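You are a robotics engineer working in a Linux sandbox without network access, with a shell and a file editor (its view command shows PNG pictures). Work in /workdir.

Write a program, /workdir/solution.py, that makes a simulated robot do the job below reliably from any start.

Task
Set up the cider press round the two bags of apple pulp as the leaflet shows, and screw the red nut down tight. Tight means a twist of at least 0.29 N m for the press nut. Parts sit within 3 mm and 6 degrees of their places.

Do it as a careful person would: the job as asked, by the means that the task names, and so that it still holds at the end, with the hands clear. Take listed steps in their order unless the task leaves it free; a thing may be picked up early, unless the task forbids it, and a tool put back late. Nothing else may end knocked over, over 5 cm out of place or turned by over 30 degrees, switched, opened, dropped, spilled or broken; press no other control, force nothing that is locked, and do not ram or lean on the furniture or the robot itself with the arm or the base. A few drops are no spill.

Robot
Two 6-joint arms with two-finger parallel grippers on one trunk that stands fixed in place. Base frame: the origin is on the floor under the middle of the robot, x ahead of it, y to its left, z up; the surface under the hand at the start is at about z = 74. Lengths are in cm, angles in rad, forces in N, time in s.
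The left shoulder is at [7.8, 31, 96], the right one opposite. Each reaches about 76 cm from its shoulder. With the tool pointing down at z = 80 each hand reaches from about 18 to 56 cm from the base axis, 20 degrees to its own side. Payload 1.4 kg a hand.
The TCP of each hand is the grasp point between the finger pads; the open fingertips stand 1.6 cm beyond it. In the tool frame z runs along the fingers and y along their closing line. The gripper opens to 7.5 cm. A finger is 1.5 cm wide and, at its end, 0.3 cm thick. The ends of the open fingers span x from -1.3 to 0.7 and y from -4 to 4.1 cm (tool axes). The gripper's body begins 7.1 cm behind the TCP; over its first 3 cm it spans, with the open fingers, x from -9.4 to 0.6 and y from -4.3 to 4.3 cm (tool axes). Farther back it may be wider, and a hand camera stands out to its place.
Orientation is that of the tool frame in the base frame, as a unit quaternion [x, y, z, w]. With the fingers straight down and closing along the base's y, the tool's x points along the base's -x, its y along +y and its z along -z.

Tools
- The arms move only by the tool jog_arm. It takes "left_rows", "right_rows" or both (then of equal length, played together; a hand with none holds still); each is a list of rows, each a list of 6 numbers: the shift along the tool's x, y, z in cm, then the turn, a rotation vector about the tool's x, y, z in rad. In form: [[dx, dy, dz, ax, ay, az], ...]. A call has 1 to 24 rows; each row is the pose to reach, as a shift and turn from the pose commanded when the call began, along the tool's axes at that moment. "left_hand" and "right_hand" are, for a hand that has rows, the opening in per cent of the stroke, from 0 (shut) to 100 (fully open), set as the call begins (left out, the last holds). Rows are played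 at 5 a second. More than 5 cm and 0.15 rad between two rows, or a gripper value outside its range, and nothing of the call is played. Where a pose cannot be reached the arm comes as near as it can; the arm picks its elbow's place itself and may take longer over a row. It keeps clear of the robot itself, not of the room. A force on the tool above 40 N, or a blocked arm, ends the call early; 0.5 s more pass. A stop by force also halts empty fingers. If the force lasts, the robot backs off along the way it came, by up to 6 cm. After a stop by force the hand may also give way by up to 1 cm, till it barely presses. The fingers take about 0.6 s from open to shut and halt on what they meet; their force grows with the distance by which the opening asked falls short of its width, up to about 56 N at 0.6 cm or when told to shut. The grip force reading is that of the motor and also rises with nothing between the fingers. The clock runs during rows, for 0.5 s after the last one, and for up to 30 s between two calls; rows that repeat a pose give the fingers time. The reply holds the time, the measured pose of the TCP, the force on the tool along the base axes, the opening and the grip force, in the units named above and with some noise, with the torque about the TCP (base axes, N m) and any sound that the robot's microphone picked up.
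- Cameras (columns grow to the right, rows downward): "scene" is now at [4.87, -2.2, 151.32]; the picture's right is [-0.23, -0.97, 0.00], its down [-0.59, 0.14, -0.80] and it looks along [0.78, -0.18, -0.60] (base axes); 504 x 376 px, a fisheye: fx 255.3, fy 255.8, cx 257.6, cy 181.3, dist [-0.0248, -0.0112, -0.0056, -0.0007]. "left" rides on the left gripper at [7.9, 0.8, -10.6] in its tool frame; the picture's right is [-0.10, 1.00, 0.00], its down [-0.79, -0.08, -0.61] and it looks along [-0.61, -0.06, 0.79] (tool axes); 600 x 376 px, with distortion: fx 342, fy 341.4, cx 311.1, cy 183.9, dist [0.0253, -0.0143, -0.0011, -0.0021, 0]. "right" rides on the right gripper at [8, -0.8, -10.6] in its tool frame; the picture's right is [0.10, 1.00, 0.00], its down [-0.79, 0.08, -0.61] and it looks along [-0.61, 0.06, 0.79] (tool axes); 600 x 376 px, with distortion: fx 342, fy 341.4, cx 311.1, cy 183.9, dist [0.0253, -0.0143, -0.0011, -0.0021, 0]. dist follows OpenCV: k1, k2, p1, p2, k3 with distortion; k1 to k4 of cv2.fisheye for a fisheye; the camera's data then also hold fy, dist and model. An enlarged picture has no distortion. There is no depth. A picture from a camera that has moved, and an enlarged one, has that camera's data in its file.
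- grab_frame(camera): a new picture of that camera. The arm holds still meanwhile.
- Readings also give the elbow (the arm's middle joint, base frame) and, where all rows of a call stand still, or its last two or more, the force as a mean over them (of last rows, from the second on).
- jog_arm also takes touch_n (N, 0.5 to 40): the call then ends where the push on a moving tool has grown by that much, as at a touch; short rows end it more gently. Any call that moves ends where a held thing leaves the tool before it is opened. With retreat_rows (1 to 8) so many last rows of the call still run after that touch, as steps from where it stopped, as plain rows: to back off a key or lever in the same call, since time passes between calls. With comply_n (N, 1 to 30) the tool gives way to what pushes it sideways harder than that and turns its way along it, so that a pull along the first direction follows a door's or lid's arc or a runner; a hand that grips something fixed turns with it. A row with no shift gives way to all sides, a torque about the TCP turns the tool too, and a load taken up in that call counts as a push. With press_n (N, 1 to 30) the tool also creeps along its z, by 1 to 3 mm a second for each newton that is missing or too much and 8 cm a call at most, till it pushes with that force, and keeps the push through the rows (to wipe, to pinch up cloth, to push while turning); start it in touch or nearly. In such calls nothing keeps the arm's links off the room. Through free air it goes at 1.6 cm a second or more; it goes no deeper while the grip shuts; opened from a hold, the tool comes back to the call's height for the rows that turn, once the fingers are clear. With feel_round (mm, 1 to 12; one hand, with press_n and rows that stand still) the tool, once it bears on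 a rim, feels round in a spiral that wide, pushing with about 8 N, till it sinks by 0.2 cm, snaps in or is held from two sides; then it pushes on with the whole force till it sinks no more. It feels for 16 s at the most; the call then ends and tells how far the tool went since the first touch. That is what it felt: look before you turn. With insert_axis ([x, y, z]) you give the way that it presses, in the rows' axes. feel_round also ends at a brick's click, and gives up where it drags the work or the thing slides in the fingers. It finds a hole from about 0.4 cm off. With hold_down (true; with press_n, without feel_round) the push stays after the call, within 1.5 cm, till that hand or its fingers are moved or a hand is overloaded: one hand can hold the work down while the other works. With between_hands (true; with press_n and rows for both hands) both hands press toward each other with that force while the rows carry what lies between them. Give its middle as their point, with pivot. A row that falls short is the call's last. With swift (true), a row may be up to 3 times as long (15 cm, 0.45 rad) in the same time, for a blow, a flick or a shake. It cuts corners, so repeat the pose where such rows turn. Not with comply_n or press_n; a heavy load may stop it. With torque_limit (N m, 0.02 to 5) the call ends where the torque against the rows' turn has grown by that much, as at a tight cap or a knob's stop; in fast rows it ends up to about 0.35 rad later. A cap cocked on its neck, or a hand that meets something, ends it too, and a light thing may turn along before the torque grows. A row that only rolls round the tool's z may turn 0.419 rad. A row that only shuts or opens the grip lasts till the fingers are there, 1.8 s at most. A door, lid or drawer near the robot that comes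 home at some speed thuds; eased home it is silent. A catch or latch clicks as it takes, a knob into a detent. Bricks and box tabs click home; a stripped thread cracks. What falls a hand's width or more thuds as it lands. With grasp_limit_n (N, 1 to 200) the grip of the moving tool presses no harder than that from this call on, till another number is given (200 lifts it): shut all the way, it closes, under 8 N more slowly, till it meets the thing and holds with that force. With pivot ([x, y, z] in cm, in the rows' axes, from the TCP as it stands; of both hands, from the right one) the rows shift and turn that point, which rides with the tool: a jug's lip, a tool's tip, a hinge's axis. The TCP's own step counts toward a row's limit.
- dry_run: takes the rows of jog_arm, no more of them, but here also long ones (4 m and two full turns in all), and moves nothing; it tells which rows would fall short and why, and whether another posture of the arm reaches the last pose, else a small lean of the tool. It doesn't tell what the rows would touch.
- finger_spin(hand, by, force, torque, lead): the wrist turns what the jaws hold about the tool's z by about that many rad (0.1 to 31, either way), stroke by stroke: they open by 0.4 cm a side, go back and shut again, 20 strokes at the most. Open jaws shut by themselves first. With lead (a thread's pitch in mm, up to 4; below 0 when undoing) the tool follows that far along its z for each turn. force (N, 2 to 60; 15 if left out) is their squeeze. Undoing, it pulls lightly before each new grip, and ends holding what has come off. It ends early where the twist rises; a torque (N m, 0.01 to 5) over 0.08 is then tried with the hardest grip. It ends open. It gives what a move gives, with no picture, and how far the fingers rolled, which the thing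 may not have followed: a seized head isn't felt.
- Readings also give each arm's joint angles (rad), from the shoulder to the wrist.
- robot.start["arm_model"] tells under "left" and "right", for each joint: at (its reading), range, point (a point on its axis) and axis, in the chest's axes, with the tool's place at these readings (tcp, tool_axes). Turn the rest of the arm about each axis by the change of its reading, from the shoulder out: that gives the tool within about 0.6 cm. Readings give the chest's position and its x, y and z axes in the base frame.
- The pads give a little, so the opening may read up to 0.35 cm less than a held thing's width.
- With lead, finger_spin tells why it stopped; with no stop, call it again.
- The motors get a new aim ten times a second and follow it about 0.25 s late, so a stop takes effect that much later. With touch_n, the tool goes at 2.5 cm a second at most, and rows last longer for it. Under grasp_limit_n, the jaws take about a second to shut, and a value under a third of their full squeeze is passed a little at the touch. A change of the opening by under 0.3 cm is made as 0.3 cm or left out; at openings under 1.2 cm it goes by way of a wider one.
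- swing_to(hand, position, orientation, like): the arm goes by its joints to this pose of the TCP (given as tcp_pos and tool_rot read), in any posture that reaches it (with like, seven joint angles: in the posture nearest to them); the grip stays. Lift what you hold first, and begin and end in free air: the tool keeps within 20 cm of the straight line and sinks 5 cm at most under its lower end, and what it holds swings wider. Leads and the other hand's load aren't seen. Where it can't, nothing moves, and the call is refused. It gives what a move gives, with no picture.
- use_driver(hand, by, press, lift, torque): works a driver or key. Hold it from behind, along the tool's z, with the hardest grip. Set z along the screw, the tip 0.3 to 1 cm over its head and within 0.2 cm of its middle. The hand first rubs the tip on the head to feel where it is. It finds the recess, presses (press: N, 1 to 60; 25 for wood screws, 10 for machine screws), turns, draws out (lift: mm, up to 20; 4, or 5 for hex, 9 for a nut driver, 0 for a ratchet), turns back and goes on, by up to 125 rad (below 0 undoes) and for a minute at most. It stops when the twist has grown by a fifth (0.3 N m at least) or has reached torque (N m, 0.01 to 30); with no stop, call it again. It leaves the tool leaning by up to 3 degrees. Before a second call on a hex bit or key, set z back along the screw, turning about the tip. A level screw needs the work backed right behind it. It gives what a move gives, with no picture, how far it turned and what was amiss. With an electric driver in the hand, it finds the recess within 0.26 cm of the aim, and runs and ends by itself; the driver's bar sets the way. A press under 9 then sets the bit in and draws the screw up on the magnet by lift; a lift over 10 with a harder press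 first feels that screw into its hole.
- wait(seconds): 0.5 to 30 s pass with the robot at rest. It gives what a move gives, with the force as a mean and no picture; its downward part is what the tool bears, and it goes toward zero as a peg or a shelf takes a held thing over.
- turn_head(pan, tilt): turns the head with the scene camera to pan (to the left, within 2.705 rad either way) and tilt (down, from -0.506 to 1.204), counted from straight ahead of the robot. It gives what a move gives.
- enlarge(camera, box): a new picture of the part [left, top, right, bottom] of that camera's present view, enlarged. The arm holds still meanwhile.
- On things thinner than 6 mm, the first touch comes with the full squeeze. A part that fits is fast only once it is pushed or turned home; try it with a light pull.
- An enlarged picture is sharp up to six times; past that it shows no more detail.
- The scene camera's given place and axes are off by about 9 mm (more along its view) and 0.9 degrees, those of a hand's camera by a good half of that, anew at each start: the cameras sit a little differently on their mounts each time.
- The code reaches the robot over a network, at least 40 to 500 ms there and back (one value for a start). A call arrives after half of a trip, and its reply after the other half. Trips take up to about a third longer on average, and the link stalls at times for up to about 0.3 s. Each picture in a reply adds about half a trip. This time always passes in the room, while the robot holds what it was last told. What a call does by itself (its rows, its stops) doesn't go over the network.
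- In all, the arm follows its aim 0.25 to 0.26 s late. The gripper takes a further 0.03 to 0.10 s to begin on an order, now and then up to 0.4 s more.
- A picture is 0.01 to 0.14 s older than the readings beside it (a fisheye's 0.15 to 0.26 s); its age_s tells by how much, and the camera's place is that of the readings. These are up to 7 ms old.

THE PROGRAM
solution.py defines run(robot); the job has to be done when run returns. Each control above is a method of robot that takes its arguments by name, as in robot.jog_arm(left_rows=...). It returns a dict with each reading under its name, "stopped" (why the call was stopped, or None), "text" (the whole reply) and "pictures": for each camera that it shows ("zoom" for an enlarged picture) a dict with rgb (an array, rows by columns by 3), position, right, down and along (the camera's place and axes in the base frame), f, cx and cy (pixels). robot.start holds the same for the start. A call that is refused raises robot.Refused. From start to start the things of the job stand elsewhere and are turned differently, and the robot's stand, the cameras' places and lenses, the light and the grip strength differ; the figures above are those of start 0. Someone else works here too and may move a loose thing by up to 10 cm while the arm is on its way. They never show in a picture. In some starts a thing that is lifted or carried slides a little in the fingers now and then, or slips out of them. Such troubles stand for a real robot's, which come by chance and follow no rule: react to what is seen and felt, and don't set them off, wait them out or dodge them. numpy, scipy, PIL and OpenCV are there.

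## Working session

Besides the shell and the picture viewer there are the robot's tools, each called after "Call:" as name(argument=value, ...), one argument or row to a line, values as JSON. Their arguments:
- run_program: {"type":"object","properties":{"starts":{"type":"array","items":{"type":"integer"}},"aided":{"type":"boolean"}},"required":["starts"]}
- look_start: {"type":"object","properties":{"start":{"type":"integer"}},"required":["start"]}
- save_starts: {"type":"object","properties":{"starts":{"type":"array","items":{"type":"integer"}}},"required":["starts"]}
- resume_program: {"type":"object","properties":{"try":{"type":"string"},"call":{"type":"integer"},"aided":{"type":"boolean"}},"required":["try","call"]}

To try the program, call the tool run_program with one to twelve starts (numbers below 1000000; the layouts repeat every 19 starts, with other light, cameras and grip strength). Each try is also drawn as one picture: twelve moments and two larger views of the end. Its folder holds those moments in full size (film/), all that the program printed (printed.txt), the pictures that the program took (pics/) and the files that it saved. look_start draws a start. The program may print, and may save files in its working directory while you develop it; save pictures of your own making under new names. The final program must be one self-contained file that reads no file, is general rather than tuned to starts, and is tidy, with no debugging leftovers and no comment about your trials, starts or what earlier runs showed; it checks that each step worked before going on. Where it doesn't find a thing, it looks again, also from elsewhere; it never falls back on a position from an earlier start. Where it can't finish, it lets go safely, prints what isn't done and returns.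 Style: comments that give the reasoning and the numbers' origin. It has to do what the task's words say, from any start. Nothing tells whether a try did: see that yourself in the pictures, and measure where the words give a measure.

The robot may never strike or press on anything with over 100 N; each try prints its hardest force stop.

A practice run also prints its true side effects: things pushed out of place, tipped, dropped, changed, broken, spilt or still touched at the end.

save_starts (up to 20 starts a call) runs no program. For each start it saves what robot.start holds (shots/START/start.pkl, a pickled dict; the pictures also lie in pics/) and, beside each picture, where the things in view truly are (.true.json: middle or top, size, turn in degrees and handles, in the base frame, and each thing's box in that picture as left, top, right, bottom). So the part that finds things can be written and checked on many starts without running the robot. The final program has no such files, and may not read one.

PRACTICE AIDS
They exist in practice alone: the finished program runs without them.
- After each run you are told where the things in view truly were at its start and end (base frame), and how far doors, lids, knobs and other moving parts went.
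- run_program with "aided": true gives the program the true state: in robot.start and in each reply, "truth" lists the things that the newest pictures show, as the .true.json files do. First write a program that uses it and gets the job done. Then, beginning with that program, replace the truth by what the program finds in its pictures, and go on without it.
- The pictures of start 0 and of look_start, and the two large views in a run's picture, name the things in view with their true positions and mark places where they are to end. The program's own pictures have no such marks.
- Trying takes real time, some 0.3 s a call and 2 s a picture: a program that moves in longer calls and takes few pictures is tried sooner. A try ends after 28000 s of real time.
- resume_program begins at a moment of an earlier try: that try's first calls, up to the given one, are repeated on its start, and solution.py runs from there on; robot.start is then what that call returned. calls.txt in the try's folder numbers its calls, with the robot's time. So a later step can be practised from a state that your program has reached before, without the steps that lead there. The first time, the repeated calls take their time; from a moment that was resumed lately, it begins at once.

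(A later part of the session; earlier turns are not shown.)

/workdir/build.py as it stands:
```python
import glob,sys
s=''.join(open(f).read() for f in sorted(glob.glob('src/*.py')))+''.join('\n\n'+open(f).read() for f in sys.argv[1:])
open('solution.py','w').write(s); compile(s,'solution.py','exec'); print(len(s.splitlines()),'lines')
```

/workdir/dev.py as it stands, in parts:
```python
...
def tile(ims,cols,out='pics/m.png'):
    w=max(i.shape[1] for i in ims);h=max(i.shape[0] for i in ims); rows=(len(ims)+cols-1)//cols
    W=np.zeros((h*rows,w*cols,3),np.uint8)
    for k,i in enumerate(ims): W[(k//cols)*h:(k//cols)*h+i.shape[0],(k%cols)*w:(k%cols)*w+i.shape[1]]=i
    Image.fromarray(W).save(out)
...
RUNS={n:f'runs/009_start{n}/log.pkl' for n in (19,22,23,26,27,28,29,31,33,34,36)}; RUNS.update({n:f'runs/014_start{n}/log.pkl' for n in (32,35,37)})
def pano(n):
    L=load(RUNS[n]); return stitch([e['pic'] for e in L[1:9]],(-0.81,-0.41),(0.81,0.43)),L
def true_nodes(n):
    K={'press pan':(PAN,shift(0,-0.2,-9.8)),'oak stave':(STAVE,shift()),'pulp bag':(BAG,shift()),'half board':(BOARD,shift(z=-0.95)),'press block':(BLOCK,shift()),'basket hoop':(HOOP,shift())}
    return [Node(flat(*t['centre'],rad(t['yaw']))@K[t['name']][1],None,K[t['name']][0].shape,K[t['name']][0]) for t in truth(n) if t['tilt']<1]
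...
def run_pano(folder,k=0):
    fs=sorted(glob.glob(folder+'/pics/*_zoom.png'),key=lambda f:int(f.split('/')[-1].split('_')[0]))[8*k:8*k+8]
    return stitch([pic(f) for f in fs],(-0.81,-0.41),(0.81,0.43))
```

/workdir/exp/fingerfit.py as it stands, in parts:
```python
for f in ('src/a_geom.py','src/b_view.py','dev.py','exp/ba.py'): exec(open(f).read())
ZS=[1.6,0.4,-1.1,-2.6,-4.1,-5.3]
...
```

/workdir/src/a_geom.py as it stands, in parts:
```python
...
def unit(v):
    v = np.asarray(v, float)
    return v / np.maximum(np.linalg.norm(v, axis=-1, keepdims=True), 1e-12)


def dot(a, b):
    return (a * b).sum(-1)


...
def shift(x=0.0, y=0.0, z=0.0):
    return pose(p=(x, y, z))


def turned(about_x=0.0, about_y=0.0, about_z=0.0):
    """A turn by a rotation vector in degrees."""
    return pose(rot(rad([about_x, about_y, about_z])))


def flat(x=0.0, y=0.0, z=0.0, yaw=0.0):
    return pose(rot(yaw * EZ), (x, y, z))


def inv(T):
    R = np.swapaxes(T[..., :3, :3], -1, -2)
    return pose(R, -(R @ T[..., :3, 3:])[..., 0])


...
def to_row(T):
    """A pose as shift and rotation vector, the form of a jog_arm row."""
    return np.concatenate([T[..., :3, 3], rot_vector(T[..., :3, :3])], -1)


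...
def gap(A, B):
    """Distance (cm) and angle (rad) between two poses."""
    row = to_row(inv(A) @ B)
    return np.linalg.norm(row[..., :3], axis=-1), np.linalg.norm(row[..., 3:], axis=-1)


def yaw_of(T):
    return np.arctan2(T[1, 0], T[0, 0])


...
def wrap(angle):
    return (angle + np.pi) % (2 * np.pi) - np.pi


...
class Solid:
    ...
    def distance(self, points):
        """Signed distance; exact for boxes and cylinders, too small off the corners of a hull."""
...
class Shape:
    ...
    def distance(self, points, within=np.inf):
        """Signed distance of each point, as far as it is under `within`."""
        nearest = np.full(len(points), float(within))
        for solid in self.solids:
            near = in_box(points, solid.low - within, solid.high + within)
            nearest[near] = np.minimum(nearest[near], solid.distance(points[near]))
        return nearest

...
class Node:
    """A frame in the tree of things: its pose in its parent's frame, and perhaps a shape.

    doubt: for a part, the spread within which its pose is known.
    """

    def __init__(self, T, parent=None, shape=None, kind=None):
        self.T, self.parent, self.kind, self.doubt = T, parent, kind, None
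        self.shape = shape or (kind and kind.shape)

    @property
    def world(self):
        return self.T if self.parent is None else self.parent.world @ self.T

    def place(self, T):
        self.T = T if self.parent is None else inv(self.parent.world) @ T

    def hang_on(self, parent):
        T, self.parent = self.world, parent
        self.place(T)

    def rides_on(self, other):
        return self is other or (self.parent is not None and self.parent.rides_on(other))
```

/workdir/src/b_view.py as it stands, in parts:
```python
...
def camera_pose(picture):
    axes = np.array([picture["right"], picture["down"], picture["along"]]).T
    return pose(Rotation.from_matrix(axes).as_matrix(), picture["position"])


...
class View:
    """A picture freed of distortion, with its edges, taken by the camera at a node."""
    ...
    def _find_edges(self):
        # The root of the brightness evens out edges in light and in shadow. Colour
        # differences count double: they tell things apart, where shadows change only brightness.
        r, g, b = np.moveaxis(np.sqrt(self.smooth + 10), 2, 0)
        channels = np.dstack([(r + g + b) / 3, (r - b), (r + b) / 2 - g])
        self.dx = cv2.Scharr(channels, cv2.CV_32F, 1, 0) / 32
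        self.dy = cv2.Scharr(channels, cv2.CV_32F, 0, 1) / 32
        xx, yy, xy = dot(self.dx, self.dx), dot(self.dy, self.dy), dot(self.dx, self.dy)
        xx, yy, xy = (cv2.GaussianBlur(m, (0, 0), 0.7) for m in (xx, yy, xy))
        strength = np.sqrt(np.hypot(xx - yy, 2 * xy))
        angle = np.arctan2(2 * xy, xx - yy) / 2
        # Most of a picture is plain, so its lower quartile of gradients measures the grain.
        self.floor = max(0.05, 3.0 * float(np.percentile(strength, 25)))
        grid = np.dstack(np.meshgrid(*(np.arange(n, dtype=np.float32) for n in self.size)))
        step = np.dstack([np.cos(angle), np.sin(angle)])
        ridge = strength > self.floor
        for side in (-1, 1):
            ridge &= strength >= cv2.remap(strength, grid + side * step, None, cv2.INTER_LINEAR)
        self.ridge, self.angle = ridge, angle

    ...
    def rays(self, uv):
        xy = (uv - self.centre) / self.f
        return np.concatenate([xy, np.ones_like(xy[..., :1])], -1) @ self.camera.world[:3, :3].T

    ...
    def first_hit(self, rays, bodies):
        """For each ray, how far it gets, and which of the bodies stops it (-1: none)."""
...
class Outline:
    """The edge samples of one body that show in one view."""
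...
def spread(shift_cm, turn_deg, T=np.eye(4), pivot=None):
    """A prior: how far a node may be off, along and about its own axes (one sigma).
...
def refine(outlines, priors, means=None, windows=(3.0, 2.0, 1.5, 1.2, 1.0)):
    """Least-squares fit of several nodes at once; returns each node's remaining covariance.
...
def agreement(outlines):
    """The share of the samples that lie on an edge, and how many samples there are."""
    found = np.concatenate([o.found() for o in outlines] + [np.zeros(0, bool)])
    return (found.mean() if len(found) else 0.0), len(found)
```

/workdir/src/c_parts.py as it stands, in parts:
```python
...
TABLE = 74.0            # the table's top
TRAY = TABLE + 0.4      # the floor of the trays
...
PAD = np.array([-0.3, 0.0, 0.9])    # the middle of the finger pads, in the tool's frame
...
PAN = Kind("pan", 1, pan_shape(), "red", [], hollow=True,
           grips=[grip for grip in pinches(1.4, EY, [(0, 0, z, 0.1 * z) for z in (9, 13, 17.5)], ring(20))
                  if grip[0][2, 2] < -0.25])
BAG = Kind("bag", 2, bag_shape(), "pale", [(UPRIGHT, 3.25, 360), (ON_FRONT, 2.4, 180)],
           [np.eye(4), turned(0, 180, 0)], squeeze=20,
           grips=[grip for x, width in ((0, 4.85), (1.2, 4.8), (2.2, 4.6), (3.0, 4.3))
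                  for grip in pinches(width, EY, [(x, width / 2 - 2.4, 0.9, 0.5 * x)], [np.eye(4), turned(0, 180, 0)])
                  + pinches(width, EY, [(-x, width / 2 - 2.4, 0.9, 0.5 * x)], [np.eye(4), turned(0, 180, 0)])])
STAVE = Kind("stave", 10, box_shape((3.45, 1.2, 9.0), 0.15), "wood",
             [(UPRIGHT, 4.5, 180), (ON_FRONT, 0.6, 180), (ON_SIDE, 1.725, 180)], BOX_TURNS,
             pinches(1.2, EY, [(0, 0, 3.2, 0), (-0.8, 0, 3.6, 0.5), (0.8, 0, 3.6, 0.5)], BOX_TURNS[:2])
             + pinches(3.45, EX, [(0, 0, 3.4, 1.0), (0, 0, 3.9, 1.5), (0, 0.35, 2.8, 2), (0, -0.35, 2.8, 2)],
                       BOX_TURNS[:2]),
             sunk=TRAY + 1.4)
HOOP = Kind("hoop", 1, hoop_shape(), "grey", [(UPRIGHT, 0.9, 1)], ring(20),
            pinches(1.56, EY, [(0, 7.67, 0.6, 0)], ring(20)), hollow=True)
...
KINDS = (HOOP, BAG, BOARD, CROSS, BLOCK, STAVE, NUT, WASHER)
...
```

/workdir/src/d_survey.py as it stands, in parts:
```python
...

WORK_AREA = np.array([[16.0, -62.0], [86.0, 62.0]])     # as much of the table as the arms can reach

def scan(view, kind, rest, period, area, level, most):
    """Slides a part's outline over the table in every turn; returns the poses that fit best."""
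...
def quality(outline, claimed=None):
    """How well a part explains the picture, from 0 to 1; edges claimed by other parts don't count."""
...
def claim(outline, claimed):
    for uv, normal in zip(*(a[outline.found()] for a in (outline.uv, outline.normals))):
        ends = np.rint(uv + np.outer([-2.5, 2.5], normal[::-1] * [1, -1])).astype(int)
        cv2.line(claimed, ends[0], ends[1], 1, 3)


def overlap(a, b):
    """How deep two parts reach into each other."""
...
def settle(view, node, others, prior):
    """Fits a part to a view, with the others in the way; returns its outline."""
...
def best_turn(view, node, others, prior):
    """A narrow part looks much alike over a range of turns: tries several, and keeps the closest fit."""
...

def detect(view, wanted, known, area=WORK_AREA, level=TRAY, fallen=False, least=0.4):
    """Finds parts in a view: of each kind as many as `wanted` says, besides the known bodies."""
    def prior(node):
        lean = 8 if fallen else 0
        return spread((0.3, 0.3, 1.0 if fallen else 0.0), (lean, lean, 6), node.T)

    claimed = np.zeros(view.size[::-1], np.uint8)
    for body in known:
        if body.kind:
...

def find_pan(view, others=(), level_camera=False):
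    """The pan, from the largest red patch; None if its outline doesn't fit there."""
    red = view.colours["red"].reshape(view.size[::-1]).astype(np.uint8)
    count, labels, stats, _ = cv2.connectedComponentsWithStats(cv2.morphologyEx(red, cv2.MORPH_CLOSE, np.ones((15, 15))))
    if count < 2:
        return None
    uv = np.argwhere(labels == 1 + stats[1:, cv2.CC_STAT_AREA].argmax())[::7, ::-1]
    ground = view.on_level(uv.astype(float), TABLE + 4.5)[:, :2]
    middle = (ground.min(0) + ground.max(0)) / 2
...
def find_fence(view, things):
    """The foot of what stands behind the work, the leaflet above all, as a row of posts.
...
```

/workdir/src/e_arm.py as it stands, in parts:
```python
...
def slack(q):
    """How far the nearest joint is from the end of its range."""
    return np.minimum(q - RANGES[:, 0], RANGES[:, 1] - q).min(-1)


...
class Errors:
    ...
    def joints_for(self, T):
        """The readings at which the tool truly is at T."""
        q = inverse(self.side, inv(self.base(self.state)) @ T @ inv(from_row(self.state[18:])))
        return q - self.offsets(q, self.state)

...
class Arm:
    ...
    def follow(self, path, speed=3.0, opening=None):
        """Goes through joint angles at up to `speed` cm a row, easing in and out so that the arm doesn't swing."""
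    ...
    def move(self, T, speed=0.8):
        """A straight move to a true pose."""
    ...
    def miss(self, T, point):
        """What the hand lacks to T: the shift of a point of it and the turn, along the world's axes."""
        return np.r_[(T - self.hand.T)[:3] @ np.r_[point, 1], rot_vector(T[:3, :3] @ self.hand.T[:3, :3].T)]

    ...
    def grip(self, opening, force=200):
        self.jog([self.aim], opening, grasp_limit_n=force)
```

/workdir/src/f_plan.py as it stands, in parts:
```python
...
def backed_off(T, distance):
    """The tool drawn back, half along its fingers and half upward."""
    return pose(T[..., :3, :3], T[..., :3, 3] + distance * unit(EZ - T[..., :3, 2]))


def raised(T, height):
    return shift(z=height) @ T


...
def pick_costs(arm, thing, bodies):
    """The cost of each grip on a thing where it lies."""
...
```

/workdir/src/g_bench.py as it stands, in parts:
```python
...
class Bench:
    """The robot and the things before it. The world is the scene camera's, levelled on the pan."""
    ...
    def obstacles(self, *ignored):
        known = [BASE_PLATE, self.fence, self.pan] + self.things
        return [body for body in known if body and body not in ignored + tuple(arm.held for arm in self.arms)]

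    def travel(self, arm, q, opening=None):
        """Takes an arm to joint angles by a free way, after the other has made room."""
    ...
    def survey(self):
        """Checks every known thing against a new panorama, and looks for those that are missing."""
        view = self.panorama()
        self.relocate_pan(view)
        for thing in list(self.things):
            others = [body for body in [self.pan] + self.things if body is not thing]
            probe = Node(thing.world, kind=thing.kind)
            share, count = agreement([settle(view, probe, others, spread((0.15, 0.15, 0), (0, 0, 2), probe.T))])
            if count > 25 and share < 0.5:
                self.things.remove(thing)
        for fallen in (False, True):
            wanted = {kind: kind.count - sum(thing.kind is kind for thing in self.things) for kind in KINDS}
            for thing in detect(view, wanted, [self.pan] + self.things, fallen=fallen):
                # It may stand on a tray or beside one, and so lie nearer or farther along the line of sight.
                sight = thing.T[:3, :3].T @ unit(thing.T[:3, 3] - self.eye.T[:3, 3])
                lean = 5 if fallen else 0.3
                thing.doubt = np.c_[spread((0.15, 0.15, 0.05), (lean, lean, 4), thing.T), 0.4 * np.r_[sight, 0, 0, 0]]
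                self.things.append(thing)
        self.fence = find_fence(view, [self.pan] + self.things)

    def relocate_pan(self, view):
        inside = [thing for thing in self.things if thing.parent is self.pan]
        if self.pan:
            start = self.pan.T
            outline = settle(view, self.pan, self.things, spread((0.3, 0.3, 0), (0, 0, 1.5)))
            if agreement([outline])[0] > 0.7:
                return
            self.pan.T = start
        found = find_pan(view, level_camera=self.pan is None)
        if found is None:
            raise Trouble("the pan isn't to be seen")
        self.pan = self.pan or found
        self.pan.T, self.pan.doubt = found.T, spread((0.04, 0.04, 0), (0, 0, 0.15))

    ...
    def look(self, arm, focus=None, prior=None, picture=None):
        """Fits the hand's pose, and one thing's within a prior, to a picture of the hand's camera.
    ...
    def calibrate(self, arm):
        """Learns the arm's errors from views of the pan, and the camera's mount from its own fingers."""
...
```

View /workdir/pics/m.png

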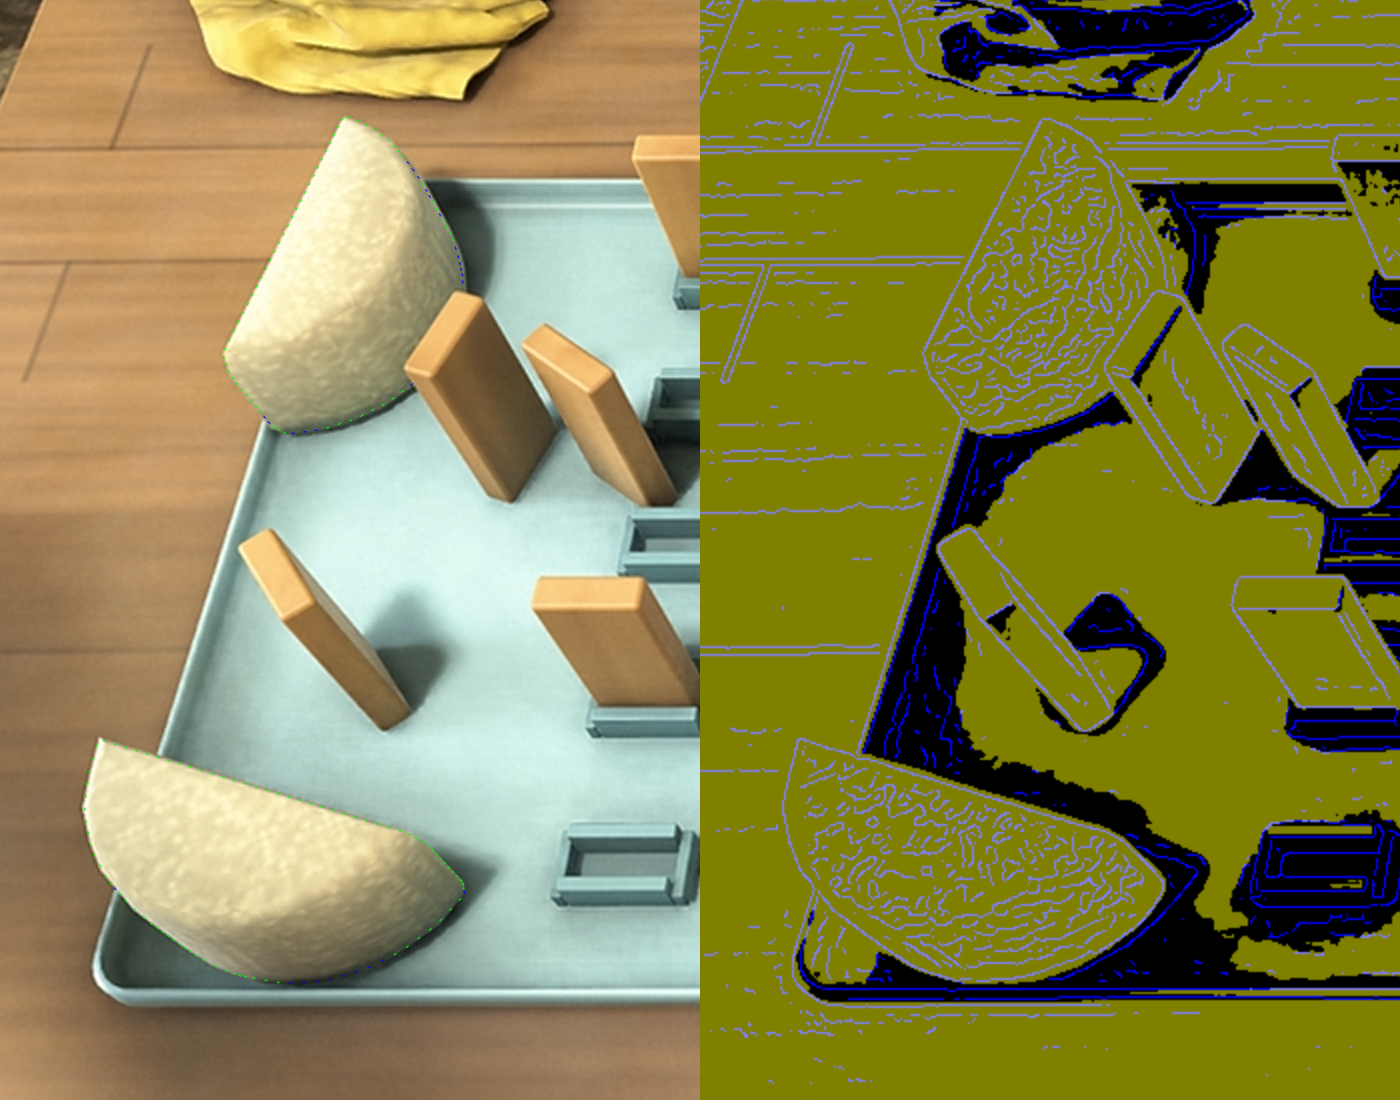

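```bash
cd /workdir; cat > exp/t2.py <<'E'
import glob
for f in sorted(glob.glob('src/*.py'))+['dev.py']: exec(open(f).read())
ims=[]
for n in list(RUNS)+[17]:
    P=pano(n)[0] if n in RUNS else run_pano('runs/016_start17')
    v=View(P,Node(camera_pose(P))); pan=find_pan(v,level_camera=True)
    if n==37: continue
    T=true_nodes(n); C=pan.T@inv([t for t in T if t.kind is PAN][0].T)
    for t in T: t.T=C@t.T
    r, g, b = np.moveaxis(np.log(v.smooth + 8), 2, 0)
    wood = (r - b > 0.35) & (r - 2 * g + b < 0.25) & (g > 4.2)
    r, g, b = (c - np.median(c[wood]) for c in (r, g, b)); W,R=r-b,r-2*g+b
    S=np.sqrt(dot(v.dx,v.dx)+dot(v.dy,v.dy))/v.floor
    uv=np.indices(v.size[::-1]).reshape(2,-1).T[::11,::-1].astype(float)
    _,who=v.first_hit(v.rays(uv),T); out=[]
    for k,t in enumerate(T):
        if t.kind is BAG:
            m=np.zeros(v.size[::-1],np.uint8); p=uv[who==k].astype(int); m[p[:,1],p[:,0]]=1
            m=cv2.erode(cv2.morphologyEx(m,cv2.MORPH_CLOSE,np.ones((9,9))),np.ones((19,19)))>0
            out.append(' '.join(str(np.percentile(x[m],[5,50,95]).round(2)) for x in (W,R,g,S)))
    print(n,' | '.join(out)); 
    if n in(17,22): print('wood',*[np.percentile(x[wood],[5,50,95]).round(2) for x in (W,R,g,S)])
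    m=(W<-0.12)&(W>-0.72)&(R<-0.04)&(g>-0.9)
    ims.append(cv2.resize(np.where(m[...,None],v.rgb,v.rgb//4),None,fx=0.3,fy=0.3,interpolation=cv2.INTER_AREA))
tile(ims,3)
E
export OMP_NUM_THREADS=1 OPENBLAS_NUM_THREADS=1; python3 exp/t2.py
```

```text
19 [-0.67 -0.6  -0.31] [-0.2  -0.08 -0.02] [0.53 0.7  0.7 ] [0.27 0.97 5.13] | [-0.6  -0.48 -0.08] [-0.22 -0.12 -0.03] [-0.16  0.69  0.7 ] [0.31 1.11 5.84]
22 [-0.4  -0.33 -0.25] [-0.12 -0.07 -0.04] [-0.07  0.51  0.75] [0.42 1.2  3.07] | [-0.51 -0.39 -0.31] [-0.13 -0.09  0.01] [0.1 0.4 0.8] [0.3  0.9  3.58]
wood [-0.17 -0.02  0.12] [-0.16  0.    0.07] [-0.4  -0.    0.42] [0.23 0.65 5.18]
23 [-0.64 -0.41 -0.3 ] [-0.11 -0.06  0.08] [0.05 0.49 0.55] [0.05 0.68 3.89] | [-0.41 -0.32 -0.24] [-0.09 -0.06 -0.04] [-0.26  0.37  0.51] [0.39 1.16 2.79]
26 [-0.64 -0.54 -0.34] [-0.09 -0.05  0.  ] [0.12 0.74 0.77] [0.32 0.98 4.73] | [-0.52 -0.44 -0.35] [-0.08 -0.06 -0.04] [0.06 0.67 0.74] [0.34 0.99 3.73]
27 [-0.65 -0.51 -0.35] [-0.07 -0.04  0.1 ] [0.39 0.53 0.54] [0.05 0.67 3.54] | [-0.49 -0.35 -0.22] [-0.1  -0.05 -0.03] [0.   0.38 0.53] [0.44 1.45 3.16]
28 [-0.65 -0.44 -0.05] [-0.11 -0.05  0.07] [-0.24  0.74  0.8 ] [0.28 1.37 5.88] | [-0.66 -0.41 -0.22] [-0.1  -0.05  0.08] [-0.04  0.71  0.8 ] [0.19 0.89 4.72]
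29 [-0.52 -0.39 -0.28] [-0.13 -0.08 -0.04] [0.13 0.65 0.78] [0.37 1.11 2.96] | [-0.52 -0.42 -0.27] [-0.12 -0.08 -0.04] [-0.21  0.7   0.78] [0.3  0.97 5.04]
31 [-0.58 -0.48 -0.34] [-0.13 -0.05  0.02] [0.17 0.72 0.75] [0.38 1.03 3.17] | [-0.46 -0.36 -0.31] [-0.09 -0.06 -0.04] [-0.05  0.58  0.72] [0.39 1.22 6.37]
33 [-0.65 -0.37 -0.31] [-0.08 -0.06  0.05] [0.25 0.48 0.62] [0.33 0.91 4.13] | [-0.38 -0.31 -0.06] [-0.1  -0.06 -0.03] [-0.6   0.22  0.41] [0.47 1.36 3.77]
34 [-0.61 -0.57 -0.26] [-0.08  0.08  0.12] [0.02 0.6  0.61] [0.08 0.99 6.65] | [-0.61 -0.54 -0.31] [-0.08  0.05  0.12] [0.18 0.6  0.61] [0.03 0.78 4.63]
36 [-0.52 -0.33 -0.25] [-0.12 -0.09 -0.05] [0.27 0.59 0.73] [0.51 1.34 3.04] | [-0.52 -0.41 -0.26] [-0.09 -0.07 -0.04] [0.12 0.67 0.73] [0.38 1.2  3.07]
32 [-0.56 -0.45 -0.25] [-0.16 -0.1  -0.04] [0.28 0.81 0.81] [0.29 1.01 4.49] | [-0.52 -0.36 -0.14] [-0.17 -0.11 -0.04] [-0.13  0.77  0.81] [0.32 1.14 5.  ]
35 [-0.57 -0.43 -0.38] [-0.07 -0.05 -0.02] [0.41 0.62 0.69] [0.34 1.03 3.25] | [-0.38 -0.33 -0.27] [-0.12 -0.09 -0.06] [-0.27 -0.07  0.35] [0.41 1.06 2.94]
17 [-0.43 -0.32 -0.26] [-0.14 -0.09 -0.05] [0.25 0.58 0.76] [0.44 1.27 3.2 ] | [-0.4  -0.34 -0.28] [-0.1  -0.08 -0.06] [0.07 0.65 0.73] [0.37 1.17 3.04]
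wood [-0.24  0.01  0.13] [-0.16 -0.01  0.05] [-0.38  0.    0.47] [0.29 0.76 6.45]
```

View /workdir/pics/m.png

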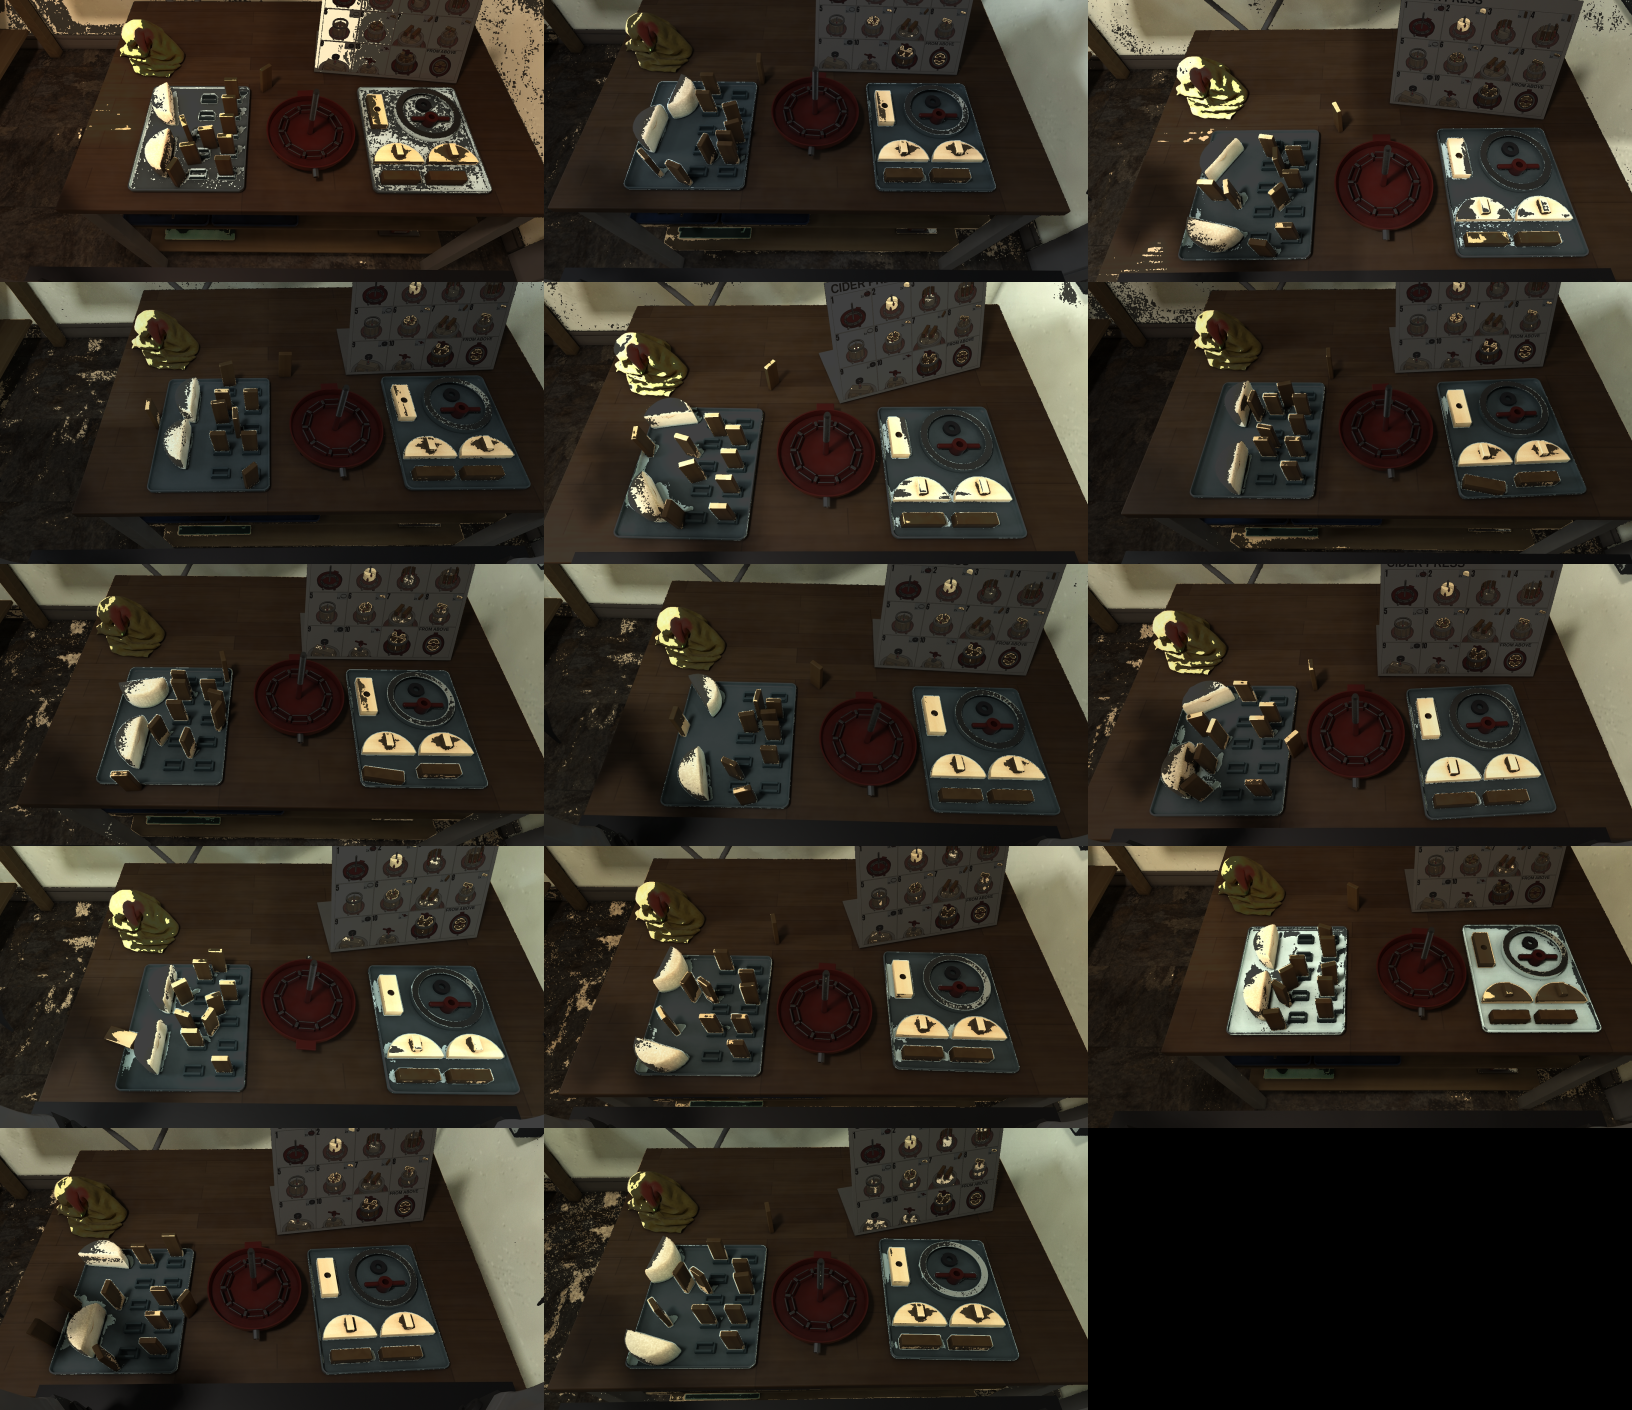

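```bash
cd /workdir; python3 - <<'E'
import re
s=open('src/b_view.py').read()
s=s.replace('''        ridge = strength > self.floor
''','''        # On a mottled surface, such as the bags' cloth, an edge has to stand out from the mottling.
        mottling = cv2.medianBlur((40 * np.minimum(strength / self.floor, 1.5)).astype(np.uint8), 15) / 40
        ridge = strength > self.floor * np.maximum(1, 2.3 * mottling)
''')
open('src/b_view.py','w').write(s)
s=open('src/d_survey.py').read()
a=s.index('def detect('); b=s.index('def find_pan(')
s=s[:a]+'''class Finder:
    """Looks in a view for the parts that aren't among the known bodies; fallen: also lying or leaning ones."""

    def __init__(self, view, known, fallen):
        self.view, self.known, self.fallen = view, list(known), fallen
        self.claimed = np.zeros(view.size[::-1], np.uint8)
        for body in known:
            claim(Outline(view, body, known), self.claimed)
        self.trials = {}
        for kind in KINDS:
            for rest, period in kind.rests[:None if fallen else 1] * (self.missing(kind) > 0):
                for T in scan(view, kind, rest, period, WORK_AREA, TRAY, 24 + 3 * self.missing(kind)):
                    node = Node(T, kind=kind)
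                    node.quality = quality(settle(view, node, known, self.prior(node)), self.claimed)
                    if kind is STAVE and 0.25 < node.quality < 0.7:
                        node.quality = quality(best_turn(view, node, known, self.prior(node)), self.claimed)
                    if node.quality > 0.2 and all(overlap(node, body) < 0.3 for body in known):
                        self.trials[node] = None

    def missing(self, kind):
        return kind.count - sum(body.kind is kind for body in self.known)

    def prior(self, node):
        lean = 8 if self.fallen else 0
        return spread((0.3, 0.3, 1.0 if self.fallen else 0.0), (lean, lean, 6), node.T)

    def accept(self, least, fence=None):
        """Takes the trials that are good enough, the best first, unless they lie behind the fence."""
        view, found = self.view, []
        trials = [node for node in self.trials
                  if fence is None or fence.shape.distance(node.T[None, :3, 3])[0] > 0]
        while trials and max(node.quality for node in trials) > least:
            best = max(trials, key=lambda node: node.quality)
            found.append(best)
            self.known.append(best)
            claim(Outline(view, best, self.known), self.claimed)
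            trials = [node for node in trials if self.missing(node.kind) and overlap(node, best) < 0.3]
            for node in trials:     # those near it are judged anew, as it may hide some of them
                if gap(node.T, best.T)[0] < 12:
                    outline = Outline(view, node, self.known + [node])
                    refine([outline], {node: self.prior(node)}, windows=(1.5, 1.0))
                    node.quality = quality(outline, self.claimed)
        self.trials = trials
        for node in found:
            if node.kind is STAVE:
                best_turn(view, node, [body for body in self.known if body is not node], self.prior(node))
            # It may stand on a tray or beside one, and so lie nearer or farther along the line of sight.
            sight = node.T[:3, :3].T @ unit(node.T[:3, 3] - view.camera.world[:3, 3])
            lean = 5 if self.fallen else 0.3
            node.doubt = np.c_[spread((0.15, 0.15, 0.05), (lean, lean, 4), node.T), 0.4 * np.r_[sight, 0, 0, 0]]
        return found


'''+s[b:]
s=s.replace("        self.trials = {}\n","        self.trials = []\n").replace("self.trials[node] = None","self.trials.append(node)")
open('src/d_survey.py','w').write(s)
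s=open('src/a_geom.py').read()
s=s.replace('''    doubt: for a part, the spread within which its pose is known.
''','''    doubt: for a part, the spread within which its pose is known.
    quality: how well it explained the picture in which it was found, from 0 to 1.
''').replace("self.T, self.parent, self.kind, self.doubt = T, parent, kind, None","self.T, self.parent, self.kind, self.doubt, self.quality = T, parent, kind, None, 1.0")
open('src/a_geom.py','w').write(s)
E
cat > exp/dettest.py <<'E'
import glob
for f in sorted(glob.glob('src/*.py'))+['dev.py']: exec(open(f).read())
ims=[]
for a in sys.argv[1:]:
    t0=time.time()
    if a.isdigit(): n=int(a); P=pano(n)[0]
    else: n=int(a.split('start')[-1]); P=run_pano(a)
    v=View(P,Node(camera_pose(P))); pan=find_pan(v,level_camera=True); fd=Finder(v,[pan],False)
    F=[pan]+fd.accept(0.65); fence=find_fence(v,F); alltr=list(fd.trials); F+=fd.accept(0.38,fence); t1=time.time()
    print(n,'%.0fs'%(t1-t0),' '.join('%s:%s'%(k.name[:3],','.join('%.0f'%(100*f.quality) for f in F if f.kind is k)) for k in KINDS),[(k.kind.name,round(k.quality,2)) for k in sorted(fd.trials,key=lambda a:-a.quality)[:2]],flush=True)
    T=true_nodes(n); C=pan.T@inv([t for t in T if t.kind is PAN][0].T)
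    for t in T*(n!=37):
        X=C@t.T; e,a=min([(np.linalg.norm(f.T[:2,3]-X[:2,3]),abs(np.degrees(wrap(2*(yaw_of(f.T)-yaw_of(X))))/2)*(t.kind is not HOOP)) for f in F if f.kind is t.kind]+[(99,0)])
        if e>0.9 or a>5: print('   MISS',t.kind.name,t.T[:2,3],'%.1f %.0f'%(e,a))
E
export OMP_NUM_THREADS=1 OPENBLAS_NUM_THREADS=1; (python3 exp/dettest.py 19 22 23 26 27 28 29 runs/016_start17 > /tmp/a.txt 2>&1 &  python3 exp/dettest.py 31 33 34 36 32 35 37 >/tmp/b.txt 2>&1; wait); cat /tmp/a.txt /tmp/b.txt
```

```text
19 29s hoo:83 bag:89,59 hal:84,77 dri:88 blo:89,88 sta:89,87,82,82,80,76,75,75,71,71 nut:82 was:90 []
   MISS stave [40.5 11. ] 0.2 6
   MISS stave [58.5 11. ] 0.1 8
22 29s hoo:86 bag:88,79 hal:81,75 dri:89 blo:83,77 sta:88,85,83,82,81,82,73,72,84,69 nut:76 was:87 []
23 29s hoo:87 bag:79,65 hal:87,80 dri:85 blo:91,88 sta:87,86,84,82,79,79,79,72,65,50 nut:80 was:86 []
   MISS stave [35.2 34. ] 4.9 68
26 27s hoo:86 bag:85,82 hal:89,77 dri:91 blo:88,85 sta:89,88,88,85,85,81,80,77,72,57 nut:80 was:84 []
27 26s hoo:83 bag:79,53 hal:79,75 dri:88 blo:88,83 sta:87,83,83,81,78,76,74,65,58,46 nut:79 was:86 []
28 27s hoo:87 bag:83,73 hal:82,80 dri:80 blo:82,76 sta:87,86,86,85,83,83,77,75,68,59 nut:75 was:87 []
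   MISS stave [67.  11.3] 0.4 5
29 27s hoo:87 bag:91,81 hal:86,80 dri:91 blo:88,72 sta:88,85,85,85,84,82,78,85,70,72 nut:78 was:87 []
   MISS stave [53.5 16. ] 0.2 6
17 27s hoo:83 bag:75,60 hal:86,78 dri:88 blo:90,87 sta:88,86,86,85,84,81,77,74,73,67 nut:79 was:86 []
31 30s hoo:88 bag:90,84 hal:87,85 dri:86 blo:89,86 sta:88,87,86,85,85,84,83,77,78,72 nut:79 was:77 []
33 29s hoo:84 bag:74,47 hal:86,83 dri:87 blo:90,86 sta:86,85,85,86,83,83,82,81,78,71 nut:80 was:86 []
34 30s hoo:87 bag:88,75 hal:82,80 dri:81 blo:88,86 sta:88,85,83,82,82,80,71,69,44,40 nut:80 was:84 []
   MISS stave [52.7 14.6] 4.7 2
36 28s hoo:83 bag:73,66 hal:79,78 dri:86 blo:90,88 sta:90,87,86,83,79,77,73,72,70,68 nut:79 was:87 []
32 26s hoo:89 bag:84,83 hal:88,78 dri:85 blo:88,88 sta:86,81,80,78,87,69,71,68,75,65 nut:80 was:84 []
35 26s hoo:90 bag:73,66 hal:87,86 dri:88 blo:88,83 sta:89,86,85,85,85,85,84,83,79,64 nut:80 was:86 []
37 26s hoo:89 bag:89,81 hal:86,80 dri:91 blo:55,54 sta:87,86,85,85,85,84,84,84,81,69 nut:80 was:81 []
```

```bash
cd /workdir; python3 - <<'E'
s=open('src/g_bench.py').read()
a=s.index('        for thing in list(self.things):\n            others'); b=s.index('    def relocate_pan')
s=s[:a]+'''        for thing in self.loose():
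            others = [body for body in [self.pan] + self.things if body is not thing]
            probe = Node(thing.world, kind=thing.kind)
            share, count = agreement([settle(view, probe, others, spread((0.15, 0.15, 0), (0, 0, 2), probe.T))])
            if thing.quality < SURE or (count > 25 and share < 0.5):
                self.things.remove(thing)
        finder = Finder(view, [self.pan] + self.things, False)
        self.things += finder.accept(SURE)
        self.fence = find_fence(view, [self.pan] + self.things)
        self.things += finder.accept(0.46, self.fence)
        self.things += Finder(view, [self.pan] + self.things, True).accept(0.5, self.fence)

    def loose(self, kind=None):
        """The things that are neither in the press nor in a hand."""
        return [thing for thing in self.things if thing.parent is None and kind in (None, thing.kind)]

'''+s[b:]
s=s.replace("        inside = [thing for thing in self.things if thing.parent is self.pan]\n","")
open('src/g_bench.py','w').write(s)
s=open('src/d_survey.py').read()
s=s.replace("WORK_AREA = ","SURE = 0.65     # a quality that chance fits to clutter or to the leaflet's drawings don't reach\nWORK_AREA = ")
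open('src/d_survey.py','w').write(s)
E
cat > exp/e9.py <<'E'
def run(robot):
    bench=Bench(robot); bench.survey(); pan=bench.pan
    costs=[pick_costs(a,pan,bench.obstacles()) for a in bench.arms]
    print([c.min() for c in costs])
    k=int(np.argmin([c.min() for c in costs])); arm=bench.arms[k]; g=costs[k].argmin()
    bench.calibrate(arm)
    T=pan.world@PAN.grips[g]; print(arm.name,T)
    bench.travel(arm,arm.errors.joints_for(backed_off(T,4.5)),4.0); bench.look(arm)
    T=pan.world@PAN.grips[g]
    arm.move(T); arm.settle(T,0.15); arm.grip(0); print('w',arm.width,arm.force)
    hold=inv(arm.hand.T)@pan.T; P0=pan.T.copy()
    for h in (0.5,1,1.5,2,2.5):
        arm.follow([arm.errors.joints_for(raised(T,h))],0.4); print(h,arm.miss(T,PAD),arm.force)
    for k in range(1,5):
        X=shift(-1.6*k,0,2.5)@P0@turned(0,0,-arm.side*-10*k)@inv(hold); q=arm.errors.joints_for(X); print(slack(q))
        arm.follow([q],0.5); print(k,arm.miss(X,PAD),arm.force,arm.reply[arm.name+'_moment'])
    robot.grab_frame(camera='scene')
    X=raised(X,-2.5); arm.follow([arm.errors.joints_for(X)],0.4); print(arm.miss(X,PAD),arm.force)
    pan.T=arm.hand.T@hold; print(to_row(inv(P0)@pan.T))
    arm.grip(4); arm.move(backed_off(arm.hand.T,5)); pan.T=flat(*pan.T[:2,3],TABLE,yaw_of(pan.T)); bench.survey(); print(to_row(inv(P0)@pan.T))
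E
python3 build.py exp/dbg.py exp/e9.py
```

```text
1787 lines
```

Call:
run_program(
  starts=[22],
)

```text
start 22: the program ran to its end; ended at 92 s after 48 calls; force stops 0; side effects: none; picture: runs/017_start22/film.png
truly, at the start (base frame, cm): press pan middle [56.7, 0.0, 83.8], turned -94.0 degrees; oak stave middle [44.4, 25.4, 78.9], turned -15.0 degrees; oak stave middle [40.6, 37.7, 78.9], turned 47.0 degrees; oak stave middle [38.1, 30.6, 78.9], turned 68.0 degrees; oak stave middle [58.5, 28.0, 78.9], turned -90.0 degrees; oak stave middle [64.5, 28.0, 78.9], turned -90.0 degrees; oak stave middle [43.5, 20.2, 78.9], turned -91.0 degrees; oak stave middle [46.5, 21.0, 78.9], turned -90.0 degrees; oak stave middle [54.8, 20.8, 78.9], turned 110.0 degrees; oak stave middle [49.5, 19.5, 78.9], turned -70.0 degrees; oak stave middle [71.0, 15.3, 78.5], turned -177.0 degrees; basket hoop middle [59.3, -32.5, 75.3], turned -90.0 degrees; pulp bag middle [61.5, 34.4, 77.6], turned 174.0 degrees; half board middle [46.6, -35.2, 76.1], turned -90.0 degrees; press block middle [39.5, -21.0, 75.9], turned 0.0 degrees; pulp bag middle [51.3, 41.7, 77.6], turned -5.0 degrees
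truly, at the end (base frame, cm): press pan middle [53.5, 0.4, 83.8], turned -91.0 degrees; oak stave middle [44.4, 25.4, 78.9], turned -15.0 degrees; oak stave middle [40.6, 37.7, 78.9], turned 47.0 degrees; oak stave middle [38.1, 30.6, 78.9], turned 68.0 degrees; oak stave middle [58.5, 28.0, 78.9], turned -90.0 degrees; oak stave middle [64.5, 28.0, 78.9], turned -90.0 degrees; oak stave middle [43.5, 20.2, 78.9], turned -91.0 degrees; oak stave middle [46.5, 21.0, 78.9], turned -90.0 degrees; oak stave middle [54.8, 20.8, 78.9], turned 110.0 degrees; oak stave middle [49.5, 19.5, 78.9], turned -70.0 degrees; oak stave middle [71.0, 15.3, 78.5], turned -177.0 degrees; basket hoop middle [59.3, -32.5, 75.3], turned -90.0 degrees; pulp bag middle [61.5, 34.4, 77.6], turned 174.0 degrees; half board middle [46.6, -35.2, 76.1], turned -90.0 degrees; press block middle [39.5, -21.0, 75.9], turned 0.0 degrees; pulp bag middle [51.3, 41.7, 77.6], turned -5.0 degrees
  L1 survey 20 things 29s
[np.float64(2.234059785218873), np.float64(2.2340598853281444)]
  L2 t47 l 0.00 0.83 hand [ 0.84 -0.19  0.17  3.64  2.62  1.14]
left [[-0.67  0.56  0.49 55.49]
 [ 0.45  0.83 -0.33  0.27]
 [-0.59  0.   -0.81 87.55]
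 [ 0.    0.    0.    1.  ]]
  L3 t54 l 0.00 0.82 hand [ 0.1   0.59  0.59 -0.31  1.89  1.33]
w 1.4 [ 0.6 -0.2  1.2]
0.5 [ 0.08  0.13  0.05  0.01  0.01 -0.  ] [-2.1  1.6 -2.2]
1 [ 0.11  0.13 -0.03  0.    0.   -0.  ] [-2.5  1.5 -5.4]
1.5 [ 0.1   0.12 -0.07  0.    0.    0.  ] [-0.6  1.1 -5.2]
2 [ 0.07  0.09 -0.09 -0.   -0.    0.  ] [ 0.1  0.6 -5.7]
2.5 [ 0.09  0.09 -0.15 -0.   -0.    0.  ] [-0.3 -0.3 -8.5]
0.6568680664942256
1 [-1.23 -0.06  2.1   0.    0.02  0.  ] [ 8.6 -3.3 -6. ] [0.06, 0.05, -0.14]
0.7108580939423278
2 [-1.98 -0.2   1.9  -0.    0.05 -0.01] [ 6.8  0.  -4.2] [0.03, 0.11, -0.37]
0.7289695741783694
3 [-2.2  -0.78  1.78 -0.01  0.04 -0.03] [ 8.2  0.6 -5.8] [-0.01, -0.05, -0.15]
0.7140187972946056
4 [-2.33 -1.02  1.63 -0.01  0.05 -0.04] [ 5.7  2.8 -5.1] [0.02, 0.04, -0.19]
[-2.51 -0.31 -0.25 -0.    0.09 -0.03] [ 7.5 -1.2 -1.6]
[-0.19 -2.74  0.3   0.09 -0.02  0.73]
  L4 survey 20 things 2s
[-0.18 -3.22 -0.   -0.   -0.    0.69]
```

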